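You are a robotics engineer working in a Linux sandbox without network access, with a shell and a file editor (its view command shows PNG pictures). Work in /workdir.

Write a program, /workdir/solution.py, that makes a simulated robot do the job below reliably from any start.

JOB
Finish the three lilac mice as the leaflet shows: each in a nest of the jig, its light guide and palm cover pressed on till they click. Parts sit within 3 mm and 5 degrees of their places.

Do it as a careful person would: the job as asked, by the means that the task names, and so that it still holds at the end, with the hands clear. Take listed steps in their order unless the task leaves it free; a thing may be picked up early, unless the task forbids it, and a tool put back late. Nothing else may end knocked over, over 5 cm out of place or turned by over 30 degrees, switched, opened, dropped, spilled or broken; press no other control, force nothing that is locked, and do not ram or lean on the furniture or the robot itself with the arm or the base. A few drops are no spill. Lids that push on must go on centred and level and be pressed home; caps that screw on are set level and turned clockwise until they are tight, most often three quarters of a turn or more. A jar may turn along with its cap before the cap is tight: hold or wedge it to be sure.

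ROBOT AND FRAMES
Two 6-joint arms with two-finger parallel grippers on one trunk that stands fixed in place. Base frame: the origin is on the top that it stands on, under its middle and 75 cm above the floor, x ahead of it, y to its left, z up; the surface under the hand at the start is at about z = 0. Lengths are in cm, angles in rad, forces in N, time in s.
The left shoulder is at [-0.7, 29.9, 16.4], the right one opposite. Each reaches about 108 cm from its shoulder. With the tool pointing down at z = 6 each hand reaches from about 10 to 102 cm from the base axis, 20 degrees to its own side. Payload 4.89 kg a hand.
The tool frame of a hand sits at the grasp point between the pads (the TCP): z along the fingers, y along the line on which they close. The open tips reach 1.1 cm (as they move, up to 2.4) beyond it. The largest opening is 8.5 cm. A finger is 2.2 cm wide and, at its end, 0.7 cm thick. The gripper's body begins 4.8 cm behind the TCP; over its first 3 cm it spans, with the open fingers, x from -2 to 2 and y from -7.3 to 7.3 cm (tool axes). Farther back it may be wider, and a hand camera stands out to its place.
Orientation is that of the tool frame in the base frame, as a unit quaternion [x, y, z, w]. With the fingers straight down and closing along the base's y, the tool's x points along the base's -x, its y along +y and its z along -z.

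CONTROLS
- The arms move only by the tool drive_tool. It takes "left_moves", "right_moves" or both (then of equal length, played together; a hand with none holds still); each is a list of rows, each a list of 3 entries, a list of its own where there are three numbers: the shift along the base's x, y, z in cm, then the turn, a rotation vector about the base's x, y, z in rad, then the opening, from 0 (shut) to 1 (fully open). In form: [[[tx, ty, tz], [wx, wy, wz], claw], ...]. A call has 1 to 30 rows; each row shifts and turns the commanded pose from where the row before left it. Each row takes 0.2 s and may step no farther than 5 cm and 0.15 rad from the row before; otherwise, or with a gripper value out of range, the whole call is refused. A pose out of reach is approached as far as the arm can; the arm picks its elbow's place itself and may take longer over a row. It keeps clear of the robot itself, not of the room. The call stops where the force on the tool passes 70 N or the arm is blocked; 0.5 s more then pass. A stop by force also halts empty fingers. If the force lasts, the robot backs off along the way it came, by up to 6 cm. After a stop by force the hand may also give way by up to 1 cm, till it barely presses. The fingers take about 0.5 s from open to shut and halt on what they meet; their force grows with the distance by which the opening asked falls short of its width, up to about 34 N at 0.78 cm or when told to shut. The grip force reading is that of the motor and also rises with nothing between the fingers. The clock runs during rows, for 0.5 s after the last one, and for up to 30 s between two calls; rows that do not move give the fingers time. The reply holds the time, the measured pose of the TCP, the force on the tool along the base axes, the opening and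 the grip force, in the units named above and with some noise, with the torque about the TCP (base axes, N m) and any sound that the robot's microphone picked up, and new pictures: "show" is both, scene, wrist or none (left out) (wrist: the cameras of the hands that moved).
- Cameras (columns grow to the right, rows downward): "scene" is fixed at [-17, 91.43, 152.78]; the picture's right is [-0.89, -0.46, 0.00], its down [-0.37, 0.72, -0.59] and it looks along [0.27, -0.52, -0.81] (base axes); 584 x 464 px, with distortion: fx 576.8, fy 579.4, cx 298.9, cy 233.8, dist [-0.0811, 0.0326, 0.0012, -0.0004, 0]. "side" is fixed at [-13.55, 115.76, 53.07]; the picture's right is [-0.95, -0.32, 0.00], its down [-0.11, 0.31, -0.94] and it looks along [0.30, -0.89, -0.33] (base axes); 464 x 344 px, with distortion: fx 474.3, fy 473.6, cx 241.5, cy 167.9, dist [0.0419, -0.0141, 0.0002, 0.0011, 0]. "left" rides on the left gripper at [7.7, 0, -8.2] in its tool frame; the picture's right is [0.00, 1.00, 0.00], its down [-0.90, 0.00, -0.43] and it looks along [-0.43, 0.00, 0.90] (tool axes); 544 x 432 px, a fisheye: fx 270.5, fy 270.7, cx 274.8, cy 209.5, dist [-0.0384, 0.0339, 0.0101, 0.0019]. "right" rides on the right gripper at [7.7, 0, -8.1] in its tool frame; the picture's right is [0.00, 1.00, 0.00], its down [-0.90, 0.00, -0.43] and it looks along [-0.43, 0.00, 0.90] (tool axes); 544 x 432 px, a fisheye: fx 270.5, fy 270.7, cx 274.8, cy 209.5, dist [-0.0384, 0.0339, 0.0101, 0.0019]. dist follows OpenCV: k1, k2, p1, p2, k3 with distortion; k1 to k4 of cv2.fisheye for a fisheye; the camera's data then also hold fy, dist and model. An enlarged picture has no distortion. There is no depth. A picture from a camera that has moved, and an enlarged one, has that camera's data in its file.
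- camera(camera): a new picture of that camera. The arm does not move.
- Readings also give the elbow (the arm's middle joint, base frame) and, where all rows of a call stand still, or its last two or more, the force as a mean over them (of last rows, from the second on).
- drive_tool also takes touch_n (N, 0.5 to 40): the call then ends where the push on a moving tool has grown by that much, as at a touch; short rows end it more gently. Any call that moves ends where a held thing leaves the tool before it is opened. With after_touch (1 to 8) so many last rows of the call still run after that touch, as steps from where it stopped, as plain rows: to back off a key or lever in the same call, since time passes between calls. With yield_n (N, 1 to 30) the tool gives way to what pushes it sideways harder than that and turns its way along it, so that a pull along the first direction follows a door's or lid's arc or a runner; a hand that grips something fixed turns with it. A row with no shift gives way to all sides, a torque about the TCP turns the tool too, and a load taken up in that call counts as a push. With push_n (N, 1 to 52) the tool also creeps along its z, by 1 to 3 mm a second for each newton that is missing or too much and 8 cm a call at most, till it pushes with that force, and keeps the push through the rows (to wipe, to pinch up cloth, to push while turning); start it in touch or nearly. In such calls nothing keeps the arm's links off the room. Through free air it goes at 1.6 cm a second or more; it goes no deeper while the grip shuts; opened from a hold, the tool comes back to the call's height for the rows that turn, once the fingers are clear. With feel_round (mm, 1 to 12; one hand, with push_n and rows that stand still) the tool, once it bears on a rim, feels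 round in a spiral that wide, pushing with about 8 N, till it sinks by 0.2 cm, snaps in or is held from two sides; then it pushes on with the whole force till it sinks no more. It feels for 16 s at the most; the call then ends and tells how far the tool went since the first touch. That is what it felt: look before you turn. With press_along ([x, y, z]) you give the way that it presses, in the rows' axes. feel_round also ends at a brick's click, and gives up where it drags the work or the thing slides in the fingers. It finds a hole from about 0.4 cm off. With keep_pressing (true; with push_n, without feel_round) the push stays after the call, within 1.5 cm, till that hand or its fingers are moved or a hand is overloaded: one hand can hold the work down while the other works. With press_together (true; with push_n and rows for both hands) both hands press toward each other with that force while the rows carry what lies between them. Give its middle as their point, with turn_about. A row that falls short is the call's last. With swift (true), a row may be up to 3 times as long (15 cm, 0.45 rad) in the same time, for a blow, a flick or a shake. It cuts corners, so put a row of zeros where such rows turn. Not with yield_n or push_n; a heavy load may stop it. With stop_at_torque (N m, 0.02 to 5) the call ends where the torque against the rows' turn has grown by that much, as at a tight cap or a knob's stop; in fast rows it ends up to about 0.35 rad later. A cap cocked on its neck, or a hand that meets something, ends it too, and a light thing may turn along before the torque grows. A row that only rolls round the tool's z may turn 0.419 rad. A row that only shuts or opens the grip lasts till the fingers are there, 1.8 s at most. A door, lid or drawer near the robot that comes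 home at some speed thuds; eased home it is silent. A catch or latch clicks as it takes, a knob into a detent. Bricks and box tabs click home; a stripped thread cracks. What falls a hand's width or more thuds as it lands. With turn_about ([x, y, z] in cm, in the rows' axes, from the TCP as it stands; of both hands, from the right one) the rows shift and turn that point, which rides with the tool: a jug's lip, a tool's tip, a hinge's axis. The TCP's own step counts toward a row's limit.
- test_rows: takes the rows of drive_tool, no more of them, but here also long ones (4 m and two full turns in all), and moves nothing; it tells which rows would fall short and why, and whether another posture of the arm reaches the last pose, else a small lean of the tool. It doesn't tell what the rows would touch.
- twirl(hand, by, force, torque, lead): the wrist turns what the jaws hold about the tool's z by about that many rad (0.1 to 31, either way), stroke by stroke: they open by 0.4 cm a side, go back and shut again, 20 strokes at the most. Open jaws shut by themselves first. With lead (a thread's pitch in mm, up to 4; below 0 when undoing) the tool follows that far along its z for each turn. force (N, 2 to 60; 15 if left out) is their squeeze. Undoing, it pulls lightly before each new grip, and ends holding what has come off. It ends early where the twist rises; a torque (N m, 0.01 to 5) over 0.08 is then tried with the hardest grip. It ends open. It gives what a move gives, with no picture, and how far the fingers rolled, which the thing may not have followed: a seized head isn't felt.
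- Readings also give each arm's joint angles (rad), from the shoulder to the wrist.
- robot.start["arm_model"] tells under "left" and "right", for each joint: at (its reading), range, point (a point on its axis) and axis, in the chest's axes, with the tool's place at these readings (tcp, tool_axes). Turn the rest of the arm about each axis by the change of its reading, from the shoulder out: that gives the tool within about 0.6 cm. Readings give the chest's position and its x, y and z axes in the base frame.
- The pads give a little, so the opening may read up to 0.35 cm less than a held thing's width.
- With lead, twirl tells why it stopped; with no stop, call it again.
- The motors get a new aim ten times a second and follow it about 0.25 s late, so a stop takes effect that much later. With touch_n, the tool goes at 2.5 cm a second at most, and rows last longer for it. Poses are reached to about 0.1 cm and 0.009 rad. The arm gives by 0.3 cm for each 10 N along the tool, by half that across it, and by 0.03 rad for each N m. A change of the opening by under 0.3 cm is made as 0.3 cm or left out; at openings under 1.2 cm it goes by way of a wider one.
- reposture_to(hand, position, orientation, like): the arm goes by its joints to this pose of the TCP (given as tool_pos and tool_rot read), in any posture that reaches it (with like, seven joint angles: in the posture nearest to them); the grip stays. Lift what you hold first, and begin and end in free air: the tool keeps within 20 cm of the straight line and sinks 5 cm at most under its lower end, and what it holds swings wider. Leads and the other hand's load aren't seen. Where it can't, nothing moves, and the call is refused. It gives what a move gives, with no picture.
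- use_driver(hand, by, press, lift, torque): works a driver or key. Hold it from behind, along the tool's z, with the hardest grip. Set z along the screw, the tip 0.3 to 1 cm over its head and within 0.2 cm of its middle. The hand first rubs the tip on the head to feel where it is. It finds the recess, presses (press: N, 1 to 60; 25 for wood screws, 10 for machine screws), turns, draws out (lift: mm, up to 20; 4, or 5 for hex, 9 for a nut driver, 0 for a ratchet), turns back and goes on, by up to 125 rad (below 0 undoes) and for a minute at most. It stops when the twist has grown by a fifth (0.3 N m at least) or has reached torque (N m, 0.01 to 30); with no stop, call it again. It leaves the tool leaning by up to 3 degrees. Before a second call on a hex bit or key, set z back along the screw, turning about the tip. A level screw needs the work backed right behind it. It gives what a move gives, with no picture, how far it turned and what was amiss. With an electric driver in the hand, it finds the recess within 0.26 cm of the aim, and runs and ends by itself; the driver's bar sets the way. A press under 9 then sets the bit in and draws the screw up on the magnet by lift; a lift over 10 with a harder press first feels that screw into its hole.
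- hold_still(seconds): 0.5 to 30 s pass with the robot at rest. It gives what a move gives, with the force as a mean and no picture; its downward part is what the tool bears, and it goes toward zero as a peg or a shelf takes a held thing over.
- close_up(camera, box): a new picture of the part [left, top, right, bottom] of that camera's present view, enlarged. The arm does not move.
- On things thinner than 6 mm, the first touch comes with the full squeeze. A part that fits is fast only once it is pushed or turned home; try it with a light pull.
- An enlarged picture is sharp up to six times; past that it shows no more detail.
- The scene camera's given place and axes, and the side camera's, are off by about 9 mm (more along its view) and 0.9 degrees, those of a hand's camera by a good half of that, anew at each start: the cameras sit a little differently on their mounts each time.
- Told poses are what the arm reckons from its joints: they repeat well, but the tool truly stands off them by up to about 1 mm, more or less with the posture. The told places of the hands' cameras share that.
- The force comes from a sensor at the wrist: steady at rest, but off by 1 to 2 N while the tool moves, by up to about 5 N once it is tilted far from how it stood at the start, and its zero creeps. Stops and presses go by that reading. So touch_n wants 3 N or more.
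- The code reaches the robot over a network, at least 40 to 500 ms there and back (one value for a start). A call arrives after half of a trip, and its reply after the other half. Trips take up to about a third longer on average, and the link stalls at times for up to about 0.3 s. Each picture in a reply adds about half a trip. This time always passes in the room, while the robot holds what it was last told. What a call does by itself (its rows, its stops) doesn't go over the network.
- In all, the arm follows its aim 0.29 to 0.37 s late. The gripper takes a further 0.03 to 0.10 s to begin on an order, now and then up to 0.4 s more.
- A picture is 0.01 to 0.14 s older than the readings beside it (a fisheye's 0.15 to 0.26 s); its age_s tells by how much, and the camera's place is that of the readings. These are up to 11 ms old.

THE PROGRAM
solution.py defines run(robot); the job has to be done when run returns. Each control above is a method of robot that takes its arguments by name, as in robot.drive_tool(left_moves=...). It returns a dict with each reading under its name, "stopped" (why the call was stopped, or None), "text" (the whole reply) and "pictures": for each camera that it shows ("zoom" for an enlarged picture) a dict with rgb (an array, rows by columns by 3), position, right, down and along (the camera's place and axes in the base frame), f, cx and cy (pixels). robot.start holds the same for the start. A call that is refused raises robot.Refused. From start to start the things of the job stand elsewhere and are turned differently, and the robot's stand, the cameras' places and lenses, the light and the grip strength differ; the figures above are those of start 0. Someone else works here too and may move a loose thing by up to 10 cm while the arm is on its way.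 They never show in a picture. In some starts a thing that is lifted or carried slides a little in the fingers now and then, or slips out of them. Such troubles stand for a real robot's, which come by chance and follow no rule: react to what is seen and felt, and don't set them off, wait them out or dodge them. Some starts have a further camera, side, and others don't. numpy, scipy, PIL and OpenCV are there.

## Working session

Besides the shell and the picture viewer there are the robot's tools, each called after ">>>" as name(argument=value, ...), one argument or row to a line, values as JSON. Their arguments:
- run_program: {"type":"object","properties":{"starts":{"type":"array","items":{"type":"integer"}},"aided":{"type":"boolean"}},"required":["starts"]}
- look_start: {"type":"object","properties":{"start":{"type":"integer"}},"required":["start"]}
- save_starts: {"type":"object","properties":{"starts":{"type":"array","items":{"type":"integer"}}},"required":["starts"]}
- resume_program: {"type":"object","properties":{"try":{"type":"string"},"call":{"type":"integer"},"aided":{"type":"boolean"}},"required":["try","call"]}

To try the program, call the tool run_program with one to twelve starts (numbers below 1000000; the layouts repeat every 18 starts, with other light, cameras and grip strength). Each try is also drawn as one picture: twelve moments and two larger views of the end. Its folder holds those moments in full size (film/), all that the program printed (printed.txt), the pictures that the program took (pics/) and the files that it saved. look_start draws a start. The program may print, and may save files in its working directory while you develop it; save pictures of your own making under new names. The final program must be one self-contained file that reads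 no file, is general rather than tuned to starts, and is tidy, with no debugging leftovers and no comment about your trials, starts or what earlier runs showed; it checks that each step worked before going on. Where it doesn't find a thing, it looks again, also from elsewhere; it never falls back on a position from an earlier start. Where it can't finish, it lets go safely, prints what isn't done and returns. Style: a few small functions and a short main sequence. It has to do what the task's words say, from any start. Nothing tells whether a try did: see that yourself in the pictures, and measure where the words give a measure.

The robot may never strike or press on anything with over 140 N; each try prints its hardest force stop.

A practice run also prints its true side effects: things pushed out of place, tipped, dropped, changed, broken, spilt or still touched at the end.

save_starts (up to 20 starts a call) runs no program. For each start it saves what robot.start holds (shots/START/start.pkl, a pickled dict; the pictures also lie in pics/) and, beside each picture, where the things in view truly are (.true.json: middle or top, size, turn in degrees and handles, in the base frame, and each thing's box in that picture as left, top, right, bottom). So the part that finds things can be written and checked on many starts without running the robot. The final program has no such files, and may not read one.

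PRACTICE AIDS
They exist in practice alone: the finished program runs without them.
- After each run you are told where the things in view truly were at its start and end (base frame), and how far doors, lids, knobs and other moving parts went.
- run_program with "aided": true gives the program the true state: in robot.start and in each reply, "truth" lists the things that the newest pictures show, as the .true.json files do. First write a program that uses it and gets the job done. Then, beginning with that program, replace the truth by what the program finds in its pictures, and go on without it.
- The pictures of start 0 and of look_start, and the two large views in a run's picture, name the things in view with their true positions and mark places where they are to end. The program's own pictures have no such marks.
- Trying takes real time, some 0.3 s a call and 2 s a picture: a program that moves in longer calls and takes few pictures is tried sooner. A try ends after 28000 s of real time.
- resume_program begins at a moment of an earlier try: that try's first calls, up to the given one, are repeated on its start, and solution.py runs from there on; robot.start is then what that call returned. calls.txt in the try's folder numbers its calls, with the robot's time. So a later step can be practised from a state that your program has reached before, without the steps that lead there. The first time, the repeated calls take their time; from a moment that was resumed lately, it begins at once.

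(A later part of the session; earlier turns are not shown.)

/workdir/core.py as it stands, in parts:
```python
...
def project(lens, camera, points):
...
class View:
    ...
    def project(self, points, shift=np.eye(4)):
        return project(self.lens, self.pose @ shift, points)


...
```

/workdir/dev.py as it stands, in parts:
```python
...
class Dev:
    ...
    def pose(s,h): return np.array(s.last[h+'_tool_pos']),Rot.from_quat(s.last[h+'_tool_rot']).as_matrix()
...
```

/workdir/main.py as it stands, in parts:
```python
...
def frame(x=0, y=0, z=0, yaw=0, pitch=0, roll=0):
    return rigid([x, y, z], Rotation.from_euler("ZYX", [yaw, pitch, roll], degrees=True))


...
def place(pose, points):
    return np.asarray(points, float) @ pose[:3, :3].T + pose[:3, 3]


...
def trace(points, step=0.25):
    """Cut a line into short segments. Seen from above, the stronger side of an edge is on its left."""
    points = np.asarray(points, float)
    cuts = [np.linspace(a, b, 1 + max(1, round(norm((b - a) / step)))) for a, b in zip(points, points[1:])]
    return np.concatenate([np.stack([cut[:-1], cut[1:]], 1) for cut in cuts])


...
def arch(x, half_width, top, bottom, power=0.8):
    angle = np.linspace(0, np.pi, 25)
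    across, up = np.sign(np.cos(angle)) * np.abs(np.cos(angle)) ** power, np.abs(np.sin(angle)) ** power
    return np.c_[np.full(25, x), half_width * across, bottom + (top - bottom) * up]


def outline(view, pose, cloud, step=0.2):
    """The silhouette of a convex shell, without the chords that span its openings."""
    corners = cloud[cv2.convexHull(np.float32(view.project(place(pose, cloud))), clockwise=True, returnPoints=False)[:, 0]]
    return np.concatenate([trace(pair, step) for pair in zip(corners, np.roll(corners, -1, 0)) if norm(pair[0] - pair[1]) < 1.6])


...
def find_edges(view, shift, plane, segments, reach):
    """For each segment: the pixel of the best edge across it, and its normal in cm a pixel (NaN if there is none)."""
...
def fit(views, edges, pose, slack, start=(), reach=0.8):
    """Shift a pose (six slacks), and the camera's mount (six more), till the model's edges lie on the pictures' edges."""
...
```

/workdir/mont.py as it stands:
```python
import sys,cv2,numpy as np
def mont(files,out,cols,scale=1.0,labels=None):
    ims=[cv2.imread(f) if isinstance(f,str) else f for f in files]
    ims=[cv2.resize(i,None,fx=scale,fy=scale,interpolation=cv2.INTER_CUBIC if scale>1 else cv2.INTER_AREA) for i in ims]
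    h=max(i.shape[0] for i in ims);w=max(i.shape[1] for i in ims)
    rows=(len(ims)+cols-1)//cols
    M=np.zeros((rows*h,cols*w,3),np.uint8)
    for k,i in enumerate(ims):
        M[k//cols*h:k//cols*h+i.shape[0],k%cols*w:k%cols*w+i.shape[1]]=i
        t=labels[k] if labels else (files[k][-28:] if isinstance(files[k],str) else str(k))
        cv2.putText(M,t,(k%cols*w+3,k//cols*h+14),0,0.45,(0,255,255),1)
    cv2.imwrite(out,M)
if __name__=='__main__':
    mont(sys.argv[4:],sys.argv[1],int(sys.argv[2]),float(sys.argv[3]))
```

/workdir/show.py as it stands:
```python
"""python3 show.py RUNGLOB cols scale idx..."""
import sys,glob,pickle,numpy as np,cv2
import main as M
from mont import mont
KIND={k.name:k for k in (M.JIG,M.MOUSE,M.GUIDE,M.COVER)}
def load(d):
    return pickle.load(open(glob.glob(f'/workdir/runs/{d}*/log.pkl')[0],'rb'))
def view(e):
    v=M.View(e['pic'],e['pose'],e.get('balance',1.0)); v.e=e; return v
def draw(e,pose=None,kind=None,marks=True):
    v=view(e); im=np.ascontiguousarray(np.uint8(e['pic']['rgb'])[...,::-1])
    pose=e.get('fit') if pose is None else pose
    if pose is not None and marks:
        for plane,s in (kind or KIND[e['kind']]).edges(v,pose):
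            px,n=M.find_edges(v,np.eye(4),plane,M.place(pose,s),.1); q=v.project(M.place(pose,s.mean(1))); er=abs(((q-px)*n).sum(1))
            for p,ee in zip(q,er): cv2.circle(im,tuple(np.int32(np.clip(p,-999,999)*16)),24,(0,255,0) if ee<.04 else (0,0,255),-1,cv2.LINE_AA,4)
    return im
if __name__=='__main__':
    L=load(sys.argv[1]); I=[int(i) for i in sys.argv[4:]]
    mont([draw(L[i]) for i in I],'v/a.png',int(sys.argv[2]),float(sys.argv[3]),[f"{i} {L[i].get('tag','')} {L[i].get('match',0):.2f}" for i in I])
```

>>> run_program(
  starts=[108,110,113,114,115,143],
)

```text
start 108: the program ran to its end; ended at 1094 s after 545 calls; force stops 0; side effects: none; picture: runs/026_start108/film.png
truly, at the start (base frame, cm): bare lilac mouse middle [26.8, 18.0, 1.9], turned -22.0 degrees; bare lilac mouse middle [42.2, 19.2, 1.9], turned -19.0 degrees; bare lilac mouse middle [23.6, 35.3, 1.9], turned 176.0 degrees; pink light guide middle [28.8, -33.8, 1.6], turned -90.0 degrees; lilac palm cover middle [28.0, -43.6, 1.6], turned -89.0 degrees; pink light guide middle [37.0, -33.8, 1.6], turned -90.0 degrees; lilac palm cover middle [36.7, -42.6, 1.6], turned -92.0 degrees; pink light guide middle [45.2, -33.8, 1.6], turned -90.0 degrees; lilac palm cover middle [45.7, -42.6, 1.6], turned -82.0 degrees; leaflet middle [65.3, -10.2, 13.3], turned -90.0 degrees; left mouse button middle [43.1, 16.1, 2.7], turned to -0.0 degrees (shut 0.0, open 1.0); scroll wheel middle [41.1, 16.0, 2.4], turned to -0.0 degrees (shut 0.0, open 360.0); yellow thumb button middle [44.7, 17.0, 2.2], slid to -0.0 (shut 0.0, open 0.1); yellow speed button middle [41.9, 18.3, 3.4], slid to -0.0 (shut 0.0, open 0.1); right mouse button middle [39.6, 17.3, 2.7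], turned to -0.0 degrees (shut 0.0, open 1.0); yellow thumb button middle [29.2, 15.7, 2.2], slid to -0.0 (shut 0.0, open 0.1)
truly, at the end (base frame, cm): bare lilac mouse middle [37.6, -10.0, 2.9], turned -90.0 degrees; bare lilac mouse middle [37.6, -20.0, 2.9], turned -90.0 degrees; bare lilac mouse middle [37.6, 0.0, 2.9], turned -90.0 degrees; pink light guide middle [38.6, 0.0, 3.8], turned -90.0 degrees; lilac palm cover middle [41.4, 0.0, 3.4], turned -88.0 degrees; pink light guide middle [38.7, -10.0, 3.8], turned -91.0 degrees; lilac palm cover middle [41.5, -10.0, 3.4], turned -90.0 degrees; pink light guide middle [38.7, -20.0, 3.8], turned -90.0 degrees; lilac palm cover middle [41.5, -20.0, 3.4], turned -90.0 degrees; yellow speed button middle [36.6, 0.0, 4.4], slid to -0.0 (shut 0.0, open 0.1); left mouse button middle [34.9, -1.9, 3.7], turned to -0.0 degrees (shut 0.0, open 1.0); right mouse button middle [34.9, 1.8, 3.7], turned to -0.0 degrees (shut 0.0, open 1.0); yellow thumb button middle [36.3, -3.1, 3.2], slid to -0.0 (shut 0.0, open 0.1); yellow speed button middle [36.7, -10.0, 4.4], slid to -0.0 (shut 0.0, open 0.1); scroll wheel middle [34.1, 0.0, 3.4], turned to 0.1 degrees (shut 0.0, open 360.0); right mouse button middle [35.0, -8.2, 3.7], turned to -0.0 degrees (shut 0.0, open 1.0)
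truly, parts that move: left mouse button turns from 0 (shut) to 1 (open) degrees: -0 at the start, -0 to -0 on the way, -0 at the end; scroll wheel turns from 0 (shut) to 360 (open) degrees: -0 at the start, -0 to 0.3 on the way, 0.1 at the end; yellow thumb button slides from 0 (shut) to 1 (open) mm: -0 at the start, -0 to -0 on the way, -0 at the end; yellow speed button slides from 0 (shut) to 1 (open) mm: -0 at the start, -0 to -0 on the way, -0 at the end; right mouse button turns from 0 (shut) to 1 (open) degrees: -0 at the start, -0 to -0 on the way, -0 at the end; right mouse button turns from 0 (shut) to 1 (open) degrees: -0 at the start, -0 to -0 on the way, -0 at the end; right mouse button turns from 0 (shut) to 1 (open) degrees: -0 at the start, -0 to -0 on the way, -0 at the end; right mouse button turns from 0 (shut) to 1 (open) degrees: -0 at the start, -0 to -0 on the way, -0 at the end
Trying again: the left arm did not arrive: stopped in row 7 (left hand): the held thing left the tool; the commanded pose is now the measured one.
Trying again: the left arm did not arrive: stopped in row 5 (left hand): the held thing left the tool; the commanded pose is now the measured one.
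Trying again: the left arm did not arrive: stopped in row 15 (left hand): the held thing left the tool; the commanded pose is now the measured one.
Trying again: the right arm did not arrive: stopped in row 6 (right hand): the held thing left the tool; the commanded pose is now the measured one.

start 110: the program ran to its end; ended at 745 s after 431 calls; force stops 0; side effects: none; picture: runs/026_start110/film.png
truly, at the start (base frame, cm): bare lilac mouse middle [13.8, 1.0, 1.9], turned -28.0 degrees; bare lilac mouse middle [30.1, 35.3, 1.9], turned -69.0 degrees; bare lilac mouse middle [49.9, 48.2, 1.9], turned 154.0 degrees; pink light guide middle [28.8, -23.8, 1.6], turned -90.0 degrees; lilac palm cover middle [29.3, -33.8, 1.6], turned -95.0 degrees; pink light guide middle [37.0, -23.8, 1.6], turned -90.0 degrees; lilac palm cover middle [36.9, -34.3, 1.6], turned -87.0 degrees; pink light guide middle [45.2, -23.8, 1.6], turned -90.0 degrees; lilac palm cover middle [45.9, -33.3, 1.6], turned -92.0 degrees; leaflet middle [65.5, -10.6, 13.3], turned -96.0 degrees; brass weight middle [43.0, -70.0, 0.8], turned -90.0 degrees; yellow scroll wheel middle [36.0, -69.5, 1.8], turned -90.0 degrees; yellow thumb button middle [30.0, 32.0, 2.2], slid to -0.0 (shut 0.0, open 0.1); left mouse button middle [28.3, 32.6, 2.7], turned to -0.0 degrees (shut 0.0, open 1.0); yellow speed button middle [29.2, 34.9, 3.4], slid to -0.0 (shut 0.0, open 0.1)
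truly, at the end (base frame, cm): bare lilac mouse middle [37.6, 10.0, 2.9], turned -90.0 degrees; bare lilac mouse middle [37.6, -10.0, 2.9], turned -89.0 degrees; bare lilac mouse middle [37.7, 0.0, 2.9], turned -89.0 degrees; pink light guide middle [38.7, 10.0, 3.8], turned -90.0 degrees; lilac palm cover middle [41.5, 10.0, 3.4], turned -89.0 degrees; pink light guide middle [38.8, 0.0, 3.8], turned -89.0 degrees; lilac palm cover middle [41.6, 0.0, 3.4], turned -89.0 degrees; pink light guide middle [38.7, -9.9, 3.8], turned -89.0 degrees; lilac palm cover middle [41.5, -9.9, 3.4], turned -88.0 degrees; yellow speed button middle [36.6, 10.0, 4.4], slid to -0.0 (shut 0.0, open 0.1); right mouse button middle [34.9, 11.8, 3.7], turned to -0.0 degrees (shut 0.0, open 1.0); left mouse button middle [35.0, 8.1, 3.7], turned to -0.0 degrees (shut 0.0, open 1.0); yellow thumb button middle [36.4, 6.9, 3.2], slid to -0.0 (shut 0.0, open 0.1); yellow speed button middle [36.8, 0.0, 4.4], slid to -0.0 (shut 0.0, open 0.1); scroll wheel middle [34.1, 10.0, 3.4], turned to -0.0 degrees (shut 0.0, open 360.0); right mouse button middle [35.1, 1.8, 3.7], turned to -0.0 degrees (shut 0.0, open 1.0)
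truly, parts that move: yellow thumb button slides from 0 (shut) to 1 (open) mm: -0 at the start, -0 to -0 on the way, -0 at the end; left mouse button turns from 0 (shut) to 1 (open) degrees: -0 at the start, -0 to -0 on the way, -0 at the end; yellow speed button slides from 0 (shut) to 1 (open) mm: -0 at the start, -0 to -0 on the way, -0 at the end; right mouse button turns from 0 (shut) to 1 (open) degrees: -0 at the start, -0 to -0 on the way, -0 at the end; scroll wheel turns from 0 (shut) to 360 (open) degrees: -0 at the start, -0 to -0 on the way, -0 at the end; left mouse button turns from 0 (shut) to 1 (open) degrees: -0 at the start, -0 to -0 on the way, -0 at the end; left mouse button turns from 0 (shut) to 1 (open) degrees: -0 at the start, -0 to -0 on the way, -0 at the end; scroll wheel turns from 0 (shut) to 360 (open) degrees: -0 at the start, -0 to -0 on the way, -0 at the end

start 113: the program ran to its end; ended at 667 s after 418 calls; force stops 0; side effects: none; picture: runs/026_start113/film.png
truly, at the start (base frame, cm): bare lilac mouse middle [23.6, 20.2, 1.9], turned 101.0 degrees; bare lilac mouse middle [48.1, 22.2, 1.9], turned -77.0 degrees; bare lilac mouse middle [29.7, 38.5, 1.9], turned -84.0 degrees; pink light guide middle [23.8, -23.8, 1.6], turned -90.0 degrees; lilac palm cover middle [22.5, -34.0, 1.6], turned -95.0 degrees; pink light guide middle [32.0, -23.8, 1.6], turned -90.0 degrees; lilac palm cover middle [32.5, -33.3, 1.6], turned -87.0 degrees; pink light guide middle [40.2, -23.8, 1.6], turned -90.0 degrees; lilac palm cover middle [40.8, -34.1, 1.6], turned -83.0 degrees; leaflet middle [59.1, -6.7, 13.3], turned -95.0 degrees; yellow thumb button middle [47.5, 18.9, 2.2], slid to -0.0 (shut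 0.0, open 0.1); left mouse button middle [45.9, 19.9, 2.7], turned to -0.0 degrees (shut 0.0, open 1.0); yellow speed button middle [47.1, 22.0, 3.4], slid to -0.0 (shut 0.0, open 0.1); scroll wheel middle [44.7, 21.5, 2.4], turned to -0.0 degrees (shut 0.0, open 360.0); right mouse button middle [45.1, 23.4, 2.7], turned to -0.0 degrees (shut 0.0, open 1.0); right mouse button middle [26.5, 19.0, 2.7], turned to -0.0 degrees (shut 0.0, open 1.0)
truly, at the end (base frame, cm): bare lilac mouse middle [32.7, 9.9, 2.9], turned -90.0 degrees; bare lilac mouse middle [32.7, 0.1, 2.9], turned -89.0 degrees; bare lilac mouse middle [32.6, -10.0, 2.9], turned -90.0 degrees; pink light guide middle [33.8, 9.9, 3.8], turned -90.0 degrees; lilac palm cover middle [36.6, 9.9, 3.4], turned -91.0 degrees; pink light guide middle [33.8, 0.2, 3.8], turned -89.0 degrees; lilac palm cover middle [36.6, 0.2, 3.4], turned -89.0 degrees; pink light guide middle [33.7, -10.0, 3.8], turned -90.0 degrees; lilac palm cover middle [36.5, -10.0, 3.4], turned -89.0 degrees; yellow speed button middle [31.8, 9.9, 4.4], slid to -0.0 (shut 0.0, open 0.1); right mouse button middle [30.1, 11.7, 3.7], turned to -0.0 degrees (shut 0.0, open 1.0); left mouse button middle [30.1, 8.0, 3.7], turned to -0.0 degrees (shut 0.0, open 1.0); yellow speed button middle [31.8, 0.1, 4.4], slid to -0.0 (shut 0.0, open 0.1); yellow thumb button middle [31.5, 6.8, 3.2], slid to -0.0 (shut 0.0, open 0.1); scroll wheel middle [29.3, 9.9, 3.4], turned to -0.0 degrees (shut 0.0, open 360.0); right mouse button middle [30.0, 1.9, 3.7], turned to -0.0 degrees (shut 0.0, open 1.0)
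truly, parts that move: yellow thumb button slides from 0 (shut) to 1 (open) mm: -0 at the start, -0 to -0 on the way, -0 at the end; left mouse button turns from 0 (shut) to 1 (open) degrees: -0 at the start, -0 to -0 on the way, -0 at the end; yellow speed button slides from 0 (shut) to 1 (open) mm: -0 at the start, -0 to -0 on the way, -0 at the end; scroll wheel turns from 0 (shut) to 360 (open) degrees: -0 at the start, -0 to -0 on the way, -0 at the end; right mouse button turns from 0 (shut) to 1 (open) degrees: -0 at the start, -0 to -0 on the way, -0 at the end; right mouse button turns from 0 (shut) to 1 (open) degrees: -0 at the start, -0 to -0 on the way, -0 at the end; right mouse button turns from 0 (shut) to 1 (open) degrees: -0 at the start, -0 to -0 on the way, -0 at the end; right mouse button turns from 0 (shut) to 1 (open) degrees: -0 at the start, -0 to -0 on the way, -0 at the end

start 114: the program ran to its end; ended at 744 s after 436 calls; force stops 0; side effects: none; picture: runs/026_start114/film.png
truly, at the start (base frame, cm): bare lilac mouse middle [21.1, 11.2, 1.9], turned -70.0 degrees; bare lilac mouse middle [43.5, 16.3, 1.9], turned 135.0 degrees; bare lilac mouse middle [21.5, 36.8, 1.9], turned -147.0 degrees; pink light guide middle [28.8, -33.8, 1.6], turned -90.0 degrees; lilac palm cover middle [27.8, -44.0, 1.6], turned -95.0 degrees; pink light guide middle [37.0, -33.8, 1.6], turned -90.0 degrees; lilac palm cover middle [37.1, -43.4, 1.6], turned -79.0 degrees; pink light guide middle [45.2, -33.8, 1.6], turned -90.0 degrees; lilac palm cover middle [45.2, -43.1, 1.6], turned -90.0 degrees; leaflet middle [64.4, 3.4, 13.3], turned -91.0 degrees; yellow scroll wheel middle [36.0, -79.5, 1.8], turned -90.0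 degrees; blue click switch middle [29.5, -78.5, 1.6], turned -90.0 degrees; brass weight middle [43.0, -80.0, 0.8], turned -90.0 degrees; green circuit board middle [36.6, -89.2, 2.1], turned -90.0 degrees; yellow speed button middle [44.2, 17.0, 3.4], slid to -0.0 (shut 0.0, open 0.1); right mouse button middle [46.7, 17.0, 2.7], turned to -0.0 degrees (shut 0.0, open 1.0)
truly, at the end (base frame, cm): bare lilac mouse middle [37.6, -10.1, 2.9], turned -90.0 degrees; bare lilac mouse middle [37.6, -20.1, 2.9], turned -90.0 degrees; bare lilac mouse middle [37.7, 0.0, 2.9], turned -90.0 degrees; pink light guide middle [33.3, -29.5, 0.6], turned -102.0 degrees; lilac palm cover middle [27.8, -44.0, 1.6], turned -95.0 degrees; pink light guide middle [38.7, -10.1, 3.8], turned -90.0 degrees; lilac palm cover middle [37.1, -43.4, 1.6], turned -79.0 degrees; pink light guide middle [38.6, -20.1, 3.8], turned -90.0 degrees; lilac palm cover middle [45.2, -43.1, 1.6], turned -90.0 degrees; left mouse button middle [34.9, -21.9, 3.7], turned to -0.0 degrees (shut 0.0, open 1.0); yellow thumb button middle [36.3, -23.1, 3.2], slid to -0.0 (shut 0.0, open 0.1); yellow speed button middle [36.6, -20.1, 4.4], slid to -0.0 (shut 0.0, open 0.1); scroll wheel middle [34.1, -20.0, 3.4], turned to -0.0 degrees (shut 0.0, open 360.0); right mouse button middle [34.9, -18.2, 3.7], turned to -0.0 degrees (shut 0.0, open 1.0); yellow thumb button middle [36.4, -13.2, 3.2], slid to -0.0 (shut 0.0, open 0.1); left mouse button middle [35.0, -11.9, 3.7], turned to -0.0 degrees (shut 0.0, open 1.0)
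truly, parts that move: yellow speed button slides from 0 (shut) to 1 (open) mm: -0 at the start, -0 to -0 on the way, -0 at the end; right mouse button turns from 0 (shut) to 1 (open) degrees: -0 at the start, -0 to -0 on the way, -0 at the end; scroll wheel turns from 0 (shut) to 360 (open) degrees: -0 at the start, -0 to -0 on the way, -0 at the end; left mouse button turns from 0 (shut) to 1 (open) degrees: -0 at the start, -0 to -0 on the way, -0 at the end; yellow thumb button slides from 0 (shut) to 1 (open) mm: -0 at the start, -0 to -0 on the way, -0 at the end; left mouse button turns from 0 (shut) to 1 (open) degrees: -0 at the start, -0 to -0 on the way, -0 at the end; left mouse button turns from 0 (shut) to 1 (open) degrees: -0 at the start, -0 to -0 on the way, -0 at the end; right mouse button turns from 0 (shut) to 1 (open) degrees: -0 at the start, -0 to -0 on the way, -0 at the end
Trying again: the left arm did not arrive: stopped in row 4 (left hand): the held thing left the tool; the commanded pose is now the measured one.
Trying again: the right arm did not arrive: stopped in row 6 (right hand): the held thing left the tool; the commanded pose is now the measured one.
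Trying again: no light guide was found.
Trying again: no light guide was found.
Trying again: no light guide was found.
Trying again: no light guide was found.
Trying again: no light guide was found.
Stopped: the light guide could not be fitted. Not done: light guide 3, palm cover 1, palm cover 2, palm cover 3

start 115: the program ran to its end; ended at 829 s after 466 calls; force stops 0; side effects: none; picture: runs/026_start115/film.png
truly, at the start (base frame, cm): bare lilac mouse middle [26.9, 20.9, 1.9], turned 124.0 degrees; bare lilac mouse middle [53.9, 21.6, 1.9], turned 19.0 degrees; bare lilac mouse middle [23.0, 40.0, 1.9], turned 96.0 degrees; pink light guide middle [23.8, -28.8, 1.6], turned -90.0 degrees; lilac palm cover middle [23.5, -37.1, 1.6], turned -86.0 degrees; pink light guide middle [32.0, -28.8, 1.6], turned -90.0 degrees; lilac palm cover middle [32.9, -37.2, 1.6], turned -89.0 degrees; pink light guide middle [40.2, -28.8, 1.6], turned -90.0 degrees; lilac palm cover middle [40.6, -38.5, 1.6], turned -82.0 degrees; leaflet middle [58.7, -10.1, 13.3], turned -81.0 degrees; right mouse button middle [53.1, 18.5, 2.7], turned to -0.0 degrees (shut 0.0, open 1.0); scroll wheel middle [55.0, 18.3, 2.4], turned to -0.0 degrees (shut 0.0, open 360.0); yellow speed button middle [54.2, 20.7, 3.4], slid to -0.0 (shut 0.0, open 0.1); left mouse button middle [56.5, 19.7, 2.7], turned to -0.0 degrees (shut 0.0, open 1.0); brass weight middle [38.0, -75.0, 0.8], turned -90.0 degrees; yellow scroll wheel middle [31.0, -74.5, 1.8], turned -90.0 degrees
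truly, at the end (base frame, cm): bare lilac mouse middle [32.8, -15.0, 2.9], turned -90.0 degrees; bare lilac mouse middle [32.6, -5.0, 2.9], turned -90.0 degrees; bare lilac mouse middle [32.6, 5.0, 2.9], turned -90.0 degrees; pink light guide middle [33.7, 5.0, 3.8], turned -91.0 degrees; lilac palm cover middle [36.5, 5.0, 3.4], turned -90.0 degrees; pink light guide middle [33.6, -4.9, 3.8], turned -89.0 degrees; lilac palm cover middle [36.4, -4.9, 3.4], turned -88.0 degrees; pink light guide middle [33.8, -15.0, 3.8], turned -90.0 degrees; lilac palm cover middle [36.6, -15.0, 3.4], turned -89.0 degrees; yellow speed button middle [31.7, 5.0, 4.4], slid to -0.0 (shut 0.0, open 0.1); right mouse button middle [30.0, 6.8, 3.7], turned to -0.0 degrees (shut 0.0, open 1.0); left mouse button middle [30.0, 3.2, 3.7], turned to -0.0 degrees (shut 0.0, open 1.0); yellow thumb button middle [31.3, 1.9, 3.2], slid to -0.0 (shut 0.0, open 0.1); yellow speed button middle [31.6, -5.0, 4.4], slid to -0.0 (shut 0.0, open 0.1); scroll wheel middle [29.2, 5.0, 3.4], turned to -0.0 degrees (shut 0.0, open 360.0); right mouse button middle [29.9, -3.1, 3.7], turned to -0.0 degrees (shut 0.0, open 1.0)
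truly, parts that move: right mouse button turns from 0 (shut) to 1 (open) degrees: -0 at the start, -0 to -0 on the way, -0 at the end; scroll wheel turns from 0 (shut) to 360 (open) degrees: -0 at the start, -0 to -0 on the way, -0 at the end; yellow speed button slides from 0 (shut) to 1 (open) mm: -0 at the start, -0 to -0 on the way, -0 at the end; left mouse button turns from 0 (shut) to 1 (open) degrees: -0 at the start, -0 to -0 on the way, -0 at the end; right mouse button turns from 0 (shut) to 1 (open) degrees: -0 at the start, -0 to -0 on the way, -0 at the end; right mouse button turns from 0 (shut) to 1 (open) degrees: -0 at the start, -0 to -0 on the way, -0 at the end; right mouse button turns from 0 (shut) to 1 (open) degrees: -0 at the start, -0 to -0 on the way, -0 at the end; left mouse button turns from 0 (shut) to 1 (open) degrees: -0 at the start, -0 to -0 on the way, -0 at the end

start 143: the program ran to its end; ended at 957 s after 462 calls; force stops 0; side effects: none; picture: runs/026_start143/film.png
truly, at the start (base frame, cm): bare lilac mouse middle [13.2, -8.8, 1.9], turned -7.0 degrees; bare lilac mouse middle [13.8, 26.4, 1.9], turned 74.0 degrees; bare lilac mouse middle [35.2, 46.3, 1.9], turned 66.0 degrees; pink light guide middle [23.8, -28.8, 1.6], turned -90.0 degrees; lilac palm cover middle [23.5, -39.0, 1.6], turned -92.0 degrees; pink light guide middle [32.0, -28.8, 1.6], turned -90.0 degrees; lilac palm cover middle [31.2, -37.1, 1.6], turned -94.0 degrees; pink light guide middle [40.2, -28.8, 1.6], turned -90.0 degrees; lilac palm cover middle [38.9, -39.1, 1.6], turned -88.0 degrees; leaflet middle [56.0, -9.3, 13.3], turned -81.0 degrees; brass weight middle [38.0, -75.0, 0.8], turned -90.0 degrees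; yellow scroll wheel middle [31.0, -74.5, 1.8], turned -90.0 degrees; blue click switch middle [24.5, -73.5, 1.6], turned -90.0 degrees; green circuit board middle [31.6, -84.2, 2.1], turned -90.0 degrees; yellow thumb button middle [16.1, -10.5, 2.2], slid to -0.0 (shut 0.0, open 0.1); leaflet middle [55.9, -98.0, 13.3], turned -90.0 degrees
truly, at the end (base frame, cm): bare lilac mouse middle [32.6, 4.9, 2.9], turned -90.0 degrees; bare lilac mouse middle [32.7, -5.1, 2.9], turned -90.0 degrees; bare lilac mouse middle [32.7, -15.0, 2.9], turned -89.0 degrees; pink light guide middle [33.7, 4.9, 3.8], turned -90.0 degrees; lilac palm cover middle [36.5, 5.0, 3.4], turned -89.0 degrees; pink light guide middle [33.7, -5.1, 3.8], turned -90.0 degrees; lilac palm cover middle [36.5, -5.1, 3.4], turned -91.0 degrees; pink light guide middle [33.7, -15.0, 3.8], turned -89.0 degrees; lilac palm cover middle [36.5, -15.0, 3.4], turned -88.0 degrees; yellow speed button middle [31.6, 4.9, 4.4], slid to -0.0 (shut 0.0, open 0.1); left mouse button middle [30.0, 3.1, 3.7], turned to -0.0 degrees (shut 0.0, open 1.0); right mouse button middle [29.9, 6.7, 3.7], turned to -0.0 degrees (shut 0.0, open 1.0); yellow thumb button middle [31.4, 1.9, 3.2], slid to -0.0 (shut 0.0, open 0.1); yellow speed button middle [31.7, -5.1, 4.4], slid to -0.0 (shut 0.0, open 0.1); scroll wheel middle [29.1, 4.9, 3.4], turned to -0.0 degrees (shut 0.0, open 360.0); right mouse button middle [30.0, -3.3, 3.7], turned to -0.0 degrees (shut 0.0, open 1.0)
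truly, parts that move: yellow thumb button slides from 0 (shut) to 1 (open) mm: -0 at the start, -0 to -0 on the way, -0 at the end; left mouse button turns from 0 (shut) to 1 (open) degrees: -0 at the start, -0 to -0 on the way, -0 at the end; yellow speed button slides from 0 (shut) to 1 (open) mm: -0 at the start, -0 to -0 on the way, -0 at the end; scroll wheel turns from 0 (shut) to 360 (open) degrees: -0 at the start, -0 to -0 on the way, -0 at the end; right mouse button turns from 0 (shut) to 1 (open) degrees: -0 at the start, -0 to -0 on the way, -0 at the end; right mouse button turns from 0 (shut) to 1 (open) degrees: -0 at the start, -0 to -0 on the way, -0 at the end; right mouse button turns from 0 (shut) to 1 (open) degrees: -0 at the start, -0 to -0 on the way, -0 at the end; scroll wheel turns from 0 (shut) to 360 (open) degrees: -0 at the start, -0 to -0 on the way, -0 at the end
```

```bash
cd /workdir && cmp main.py solution.py && ls runs/026_start114 runs/026_start114/pics | head -20; sed -n '1,3p' runs/026_start114/calls.txt | cut -c1-300; grep -n "left the tool" runs/026_start1*/calls.txt | cut -c1-200; grep -c "left the tool" runs/02[0-5]*/spy.txt | grep -v ":0"
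```

```text
runs/026_start114:
calls.txt
film
film.png
pics
printed.txt
solution.py

runs/026_start114/pics:
000_left.json
000_left.png
000_right.json
000_right.png
000_scene.json
000_scene.png
000_side.json
000_side.png
012_right.json
012_right.png
013_zoom.json
1 2.0 s drive_tool
2 3.9 s drive_tool
3 9.9 s drive_tool
runs/020_start8/spy.txt:4
runs/021_start11/spy.txt:2
runs/022_start3/spy.txt:1
runs/023_start9/spy.txt:4
runs/025_start11/spy.txt:7
runs/025_start14/spy.txt:2
runs/025_start9/spy.txt:4
```

View /workdir/runs/026_start114/film.png

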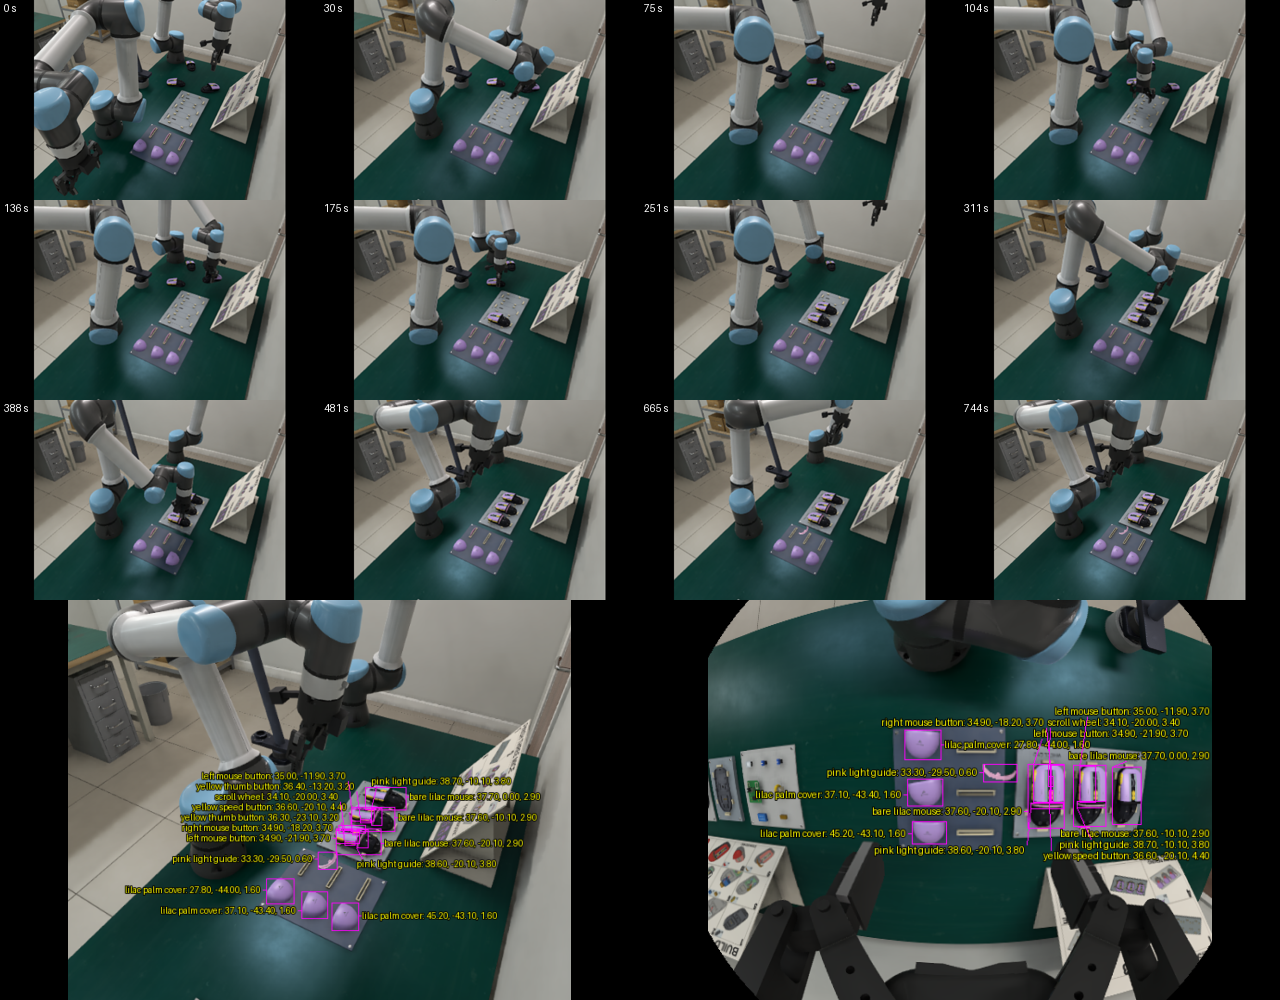

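```bash
cd /workdir && python3 - <<'E'
from show import *
import numpy as np
np.set_printoptions(suppress=True,precision=2,linewidth=200)
ims=[];lab=[]
for r in ['025_start11','025_start14','023_start11','023_start16','021_start4']:
    L=load(r)
    seen=[]
    for i,e in enumerate(L):
        T=[t for t in (e['truth'] or []) if 'guide' in t['name'] and t['tilt']>20]
        if 'pose' not in e: continue
        v=view(e)
        for t in T:
            c=np.array(t['centre']); px=v.project(c); d=np.linalg.norm(c-v.pose[:3,3]); h,w=e['pic']['rgb'].shape[:2]
            sc=e['pic']['f']/d
            if 30<px[0]<w-30 and 30<px[1]<h-30 and sc>25:
                k=tuple(np.round(c))
                if seen.count(k)>=2: continue
                seen.append(k)
                print(r,i,t['centre'],t['yaw'],t['tilt'],t['size'],round(sc))
                s=int(5.5*sc); im=cv2.getRectSubPix(np.ascontiguousarray(np.uint8(e['pic']['rgb'])[...,::-1]),(2*s,2*s),tuple(map(float,px)))
                ims.append(cv2.resize(im,(400,400),interpolation=cv2.INTER_CUBIC)); lab.append(f'{r[2:]} {i}')
mont(ims,'v/a.png',4,1,lab)
E
```

```text
025_start11 68 [31.8, -30.8, 0.9] 58.0 102 [6.5, 0.4, 2.3] 32
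025_start11 69 [31.8, -30.8, 0.9] 58.0 102 [6.5, 0.4, 2.3] 31
025_start11 78 [47.8, -20.2, 0.2] -92.0 90 [6.5, 0.4, 2.3] 29
025_start11 83 [47.8, -20.2, 0.2] -92.0 90 [6.5, 0.4, 2.3] 26
025_start14 45 [41.3, -15.1, 1.4] -35.0 78 [6.5, 0.4, 2.3] 31
025_start14 52 [41.3, -15.1, 1.4] -35.0 78 [6.5, 0.4, 2.3] 31
023_start16 58 [39.8, 10.3, 4.3] -107.0 62 [6.5, 0.4, 2.3] 37
023_start16 59 [39.8, 10.3, 4.3] -107.0 62 [6.5, 0.4, 2.3] 53
```

View /workdir/v/a.png

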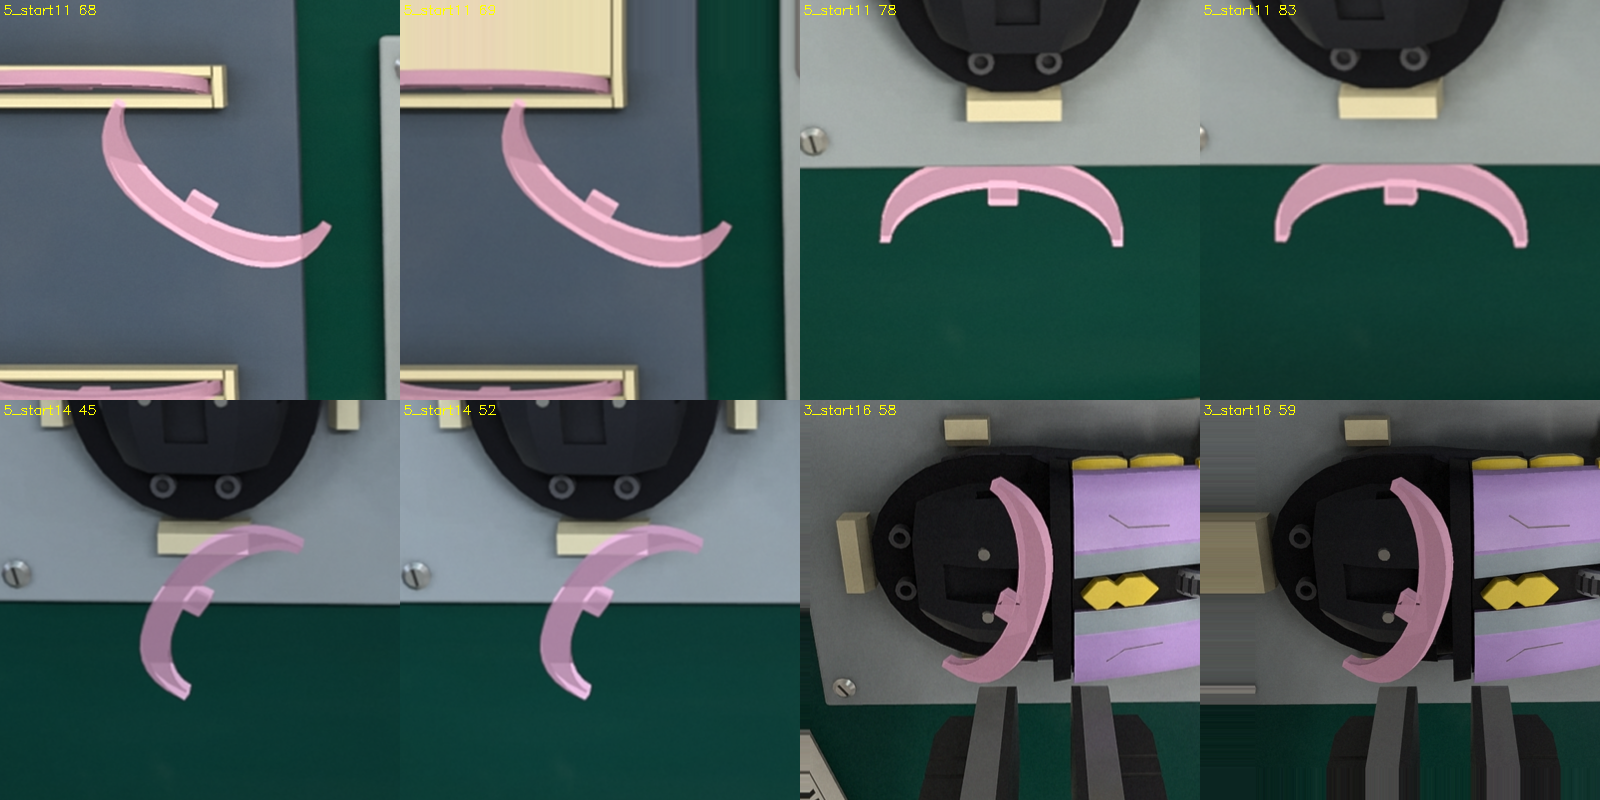

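```bash
cd /workdir && cat > gfit.py <<'E'
from show import *
from main import *
from scipy.optimize import minimize
np.set_printoptions(suppress=True,precision=2,linewidth=200)
def mk(p):
    ow,op,iw,it,ip=p
    BAND=np.concatenate([arch(x,ow,1.15,-1.15,op) for x in(-.2,.2)])
    U=trace(arch(0,iw,it,-1.15,ip)); U=U[np.abs(U[:,:,1].mean(1))>.5]
    def edges(view,pose):
        eye=place(inv(pose),view.pose[:3,3]); side=np.sign(eye[0])
        seen=np.cross(U[:,1]-U[:,0],eye-U[:,0])[:,0]>0
        u=U+np.where(seen,-.2,.2)[:,None,None]*[side,0,0]
        return [("tint",outline(view,pose,BAND,(.04,.3,.3))),("tint",u[:,::-int(side)])]
    return edges
from types import SimpleNamespace as S
cases=[]
for r,I in [('025_start11',[68,78]),('025_start14',[45]),('023_start16',[59])]:
    L=load(r)
    for i in I:
        e=L[i]; v=view(e); t=[t for t in e['truth'] if 'guide' in t['name'] and t['tilt']>20]
        t=min(t,key=lambda t:np.linalg.norm(v.project(np.array(t['centre']))-np.array(v.rgb.shape[1::-1])/2))
        E_=mk([3.25,.75,3.0,.42,.85]); best=None
        for yaw in range(0,360,15):
          for pit in (70,90,110):
            f=fit([v],E_,frame(*t['centre'],yaw,pit),[.5,.5,.5,15,15,10])
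            if best is None or f.match>best.match: best=f
        print(r,i,t['centre'],t['tilt'],best.pose[:3,3],np.degrees(np.arccos(best.pose[2,2])),best.match)
        cases.append((e,v,best.pose))
def cost(p):
    E_=mk(p); c=0
    for e,v,pose in cases:
        f=fit([v],E_,pose,[.3,.5,.5,15,15,10],reach=.2)
        for pl,s in E_(v,f.pose):
            px,n=find_edges(v,np.eye(4),pl,place(f.pose,s),.15); er=np.nan_to_num(((v.project(place(f.pose,s.mean(1)))-px)*n).sum(1),nan=.1)
            c+=np.minimum(er**2,.08**2).mean()
    return c
r=minimize(lambda q:cost([3.25,*q]),[.75,3.0,.42,.85],method='Nelder-Mead',options=dict(maxfev=150,xatol=.005,fatol=1e-6)); print(r.x,r.fun,cost([3.25,.75,2.85,.42,.8]))
E_=mk([3.25,*r.x])
ims=[]
for e,v,pose in cases:
    f=fit([v],E_,pose,[.3,.5,.5,15,15,10],reach=.2); print(f.match,f.pose[:3,3],np.degrees(np.arccos(f.pose[2,2])))
    im=draw(e,f.pose,S(edges=E_)); px=v.project(f.pose[:3,3]); s=int(4.2*e['pic']['f']/norm(f.pose[:3,3]-v.pose[:3,3]))
    ims.append(cv2.resize(cv2.getRectSubPix(im,(2*s,2*s),tuple(map(float,px))),(400,400),interpolation=cv2.INTER_CUBIC))
mont(ims,'v/a.png',4,1,['']*4)
E
python3 gfit.py
```

```text
025_start11 68 [31.8, -30.8, 0.9] 102 [ 31.74 -30.59   1.19] 95.27528516214524 0.7631578947368421
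025_start11 78 [47.8, -20.2, 0.2] 90 [ 47.77 -20.09   0.37] 89.93810980795814 0.631578947368421
025_start14 45 [41.3, -15.1, 1.4] 78 [ 41.37 -14.96   1.42] 77.47777792584982 0.7894736842105263
023_start16 59 [39.8, 10.3, 4.3] 62 [39.74 10.27  4.49] 63.39350916726232 0.8157894736842105
[0.79 2.97 0.41 1.03] 0.002201852894521103 0.015341983989400461
1.0 [ 31.77 -30.63   1.16] 96.2542665545688
0.8472222222222222 [ 47.72 -20.1    0.41] 92.62483129204239
0.9861111111111112 [ 41.33 -14.97   1.46] 79.8729646242745
1.0 [39.71 10.31  4.38] 63.57978418288383
```

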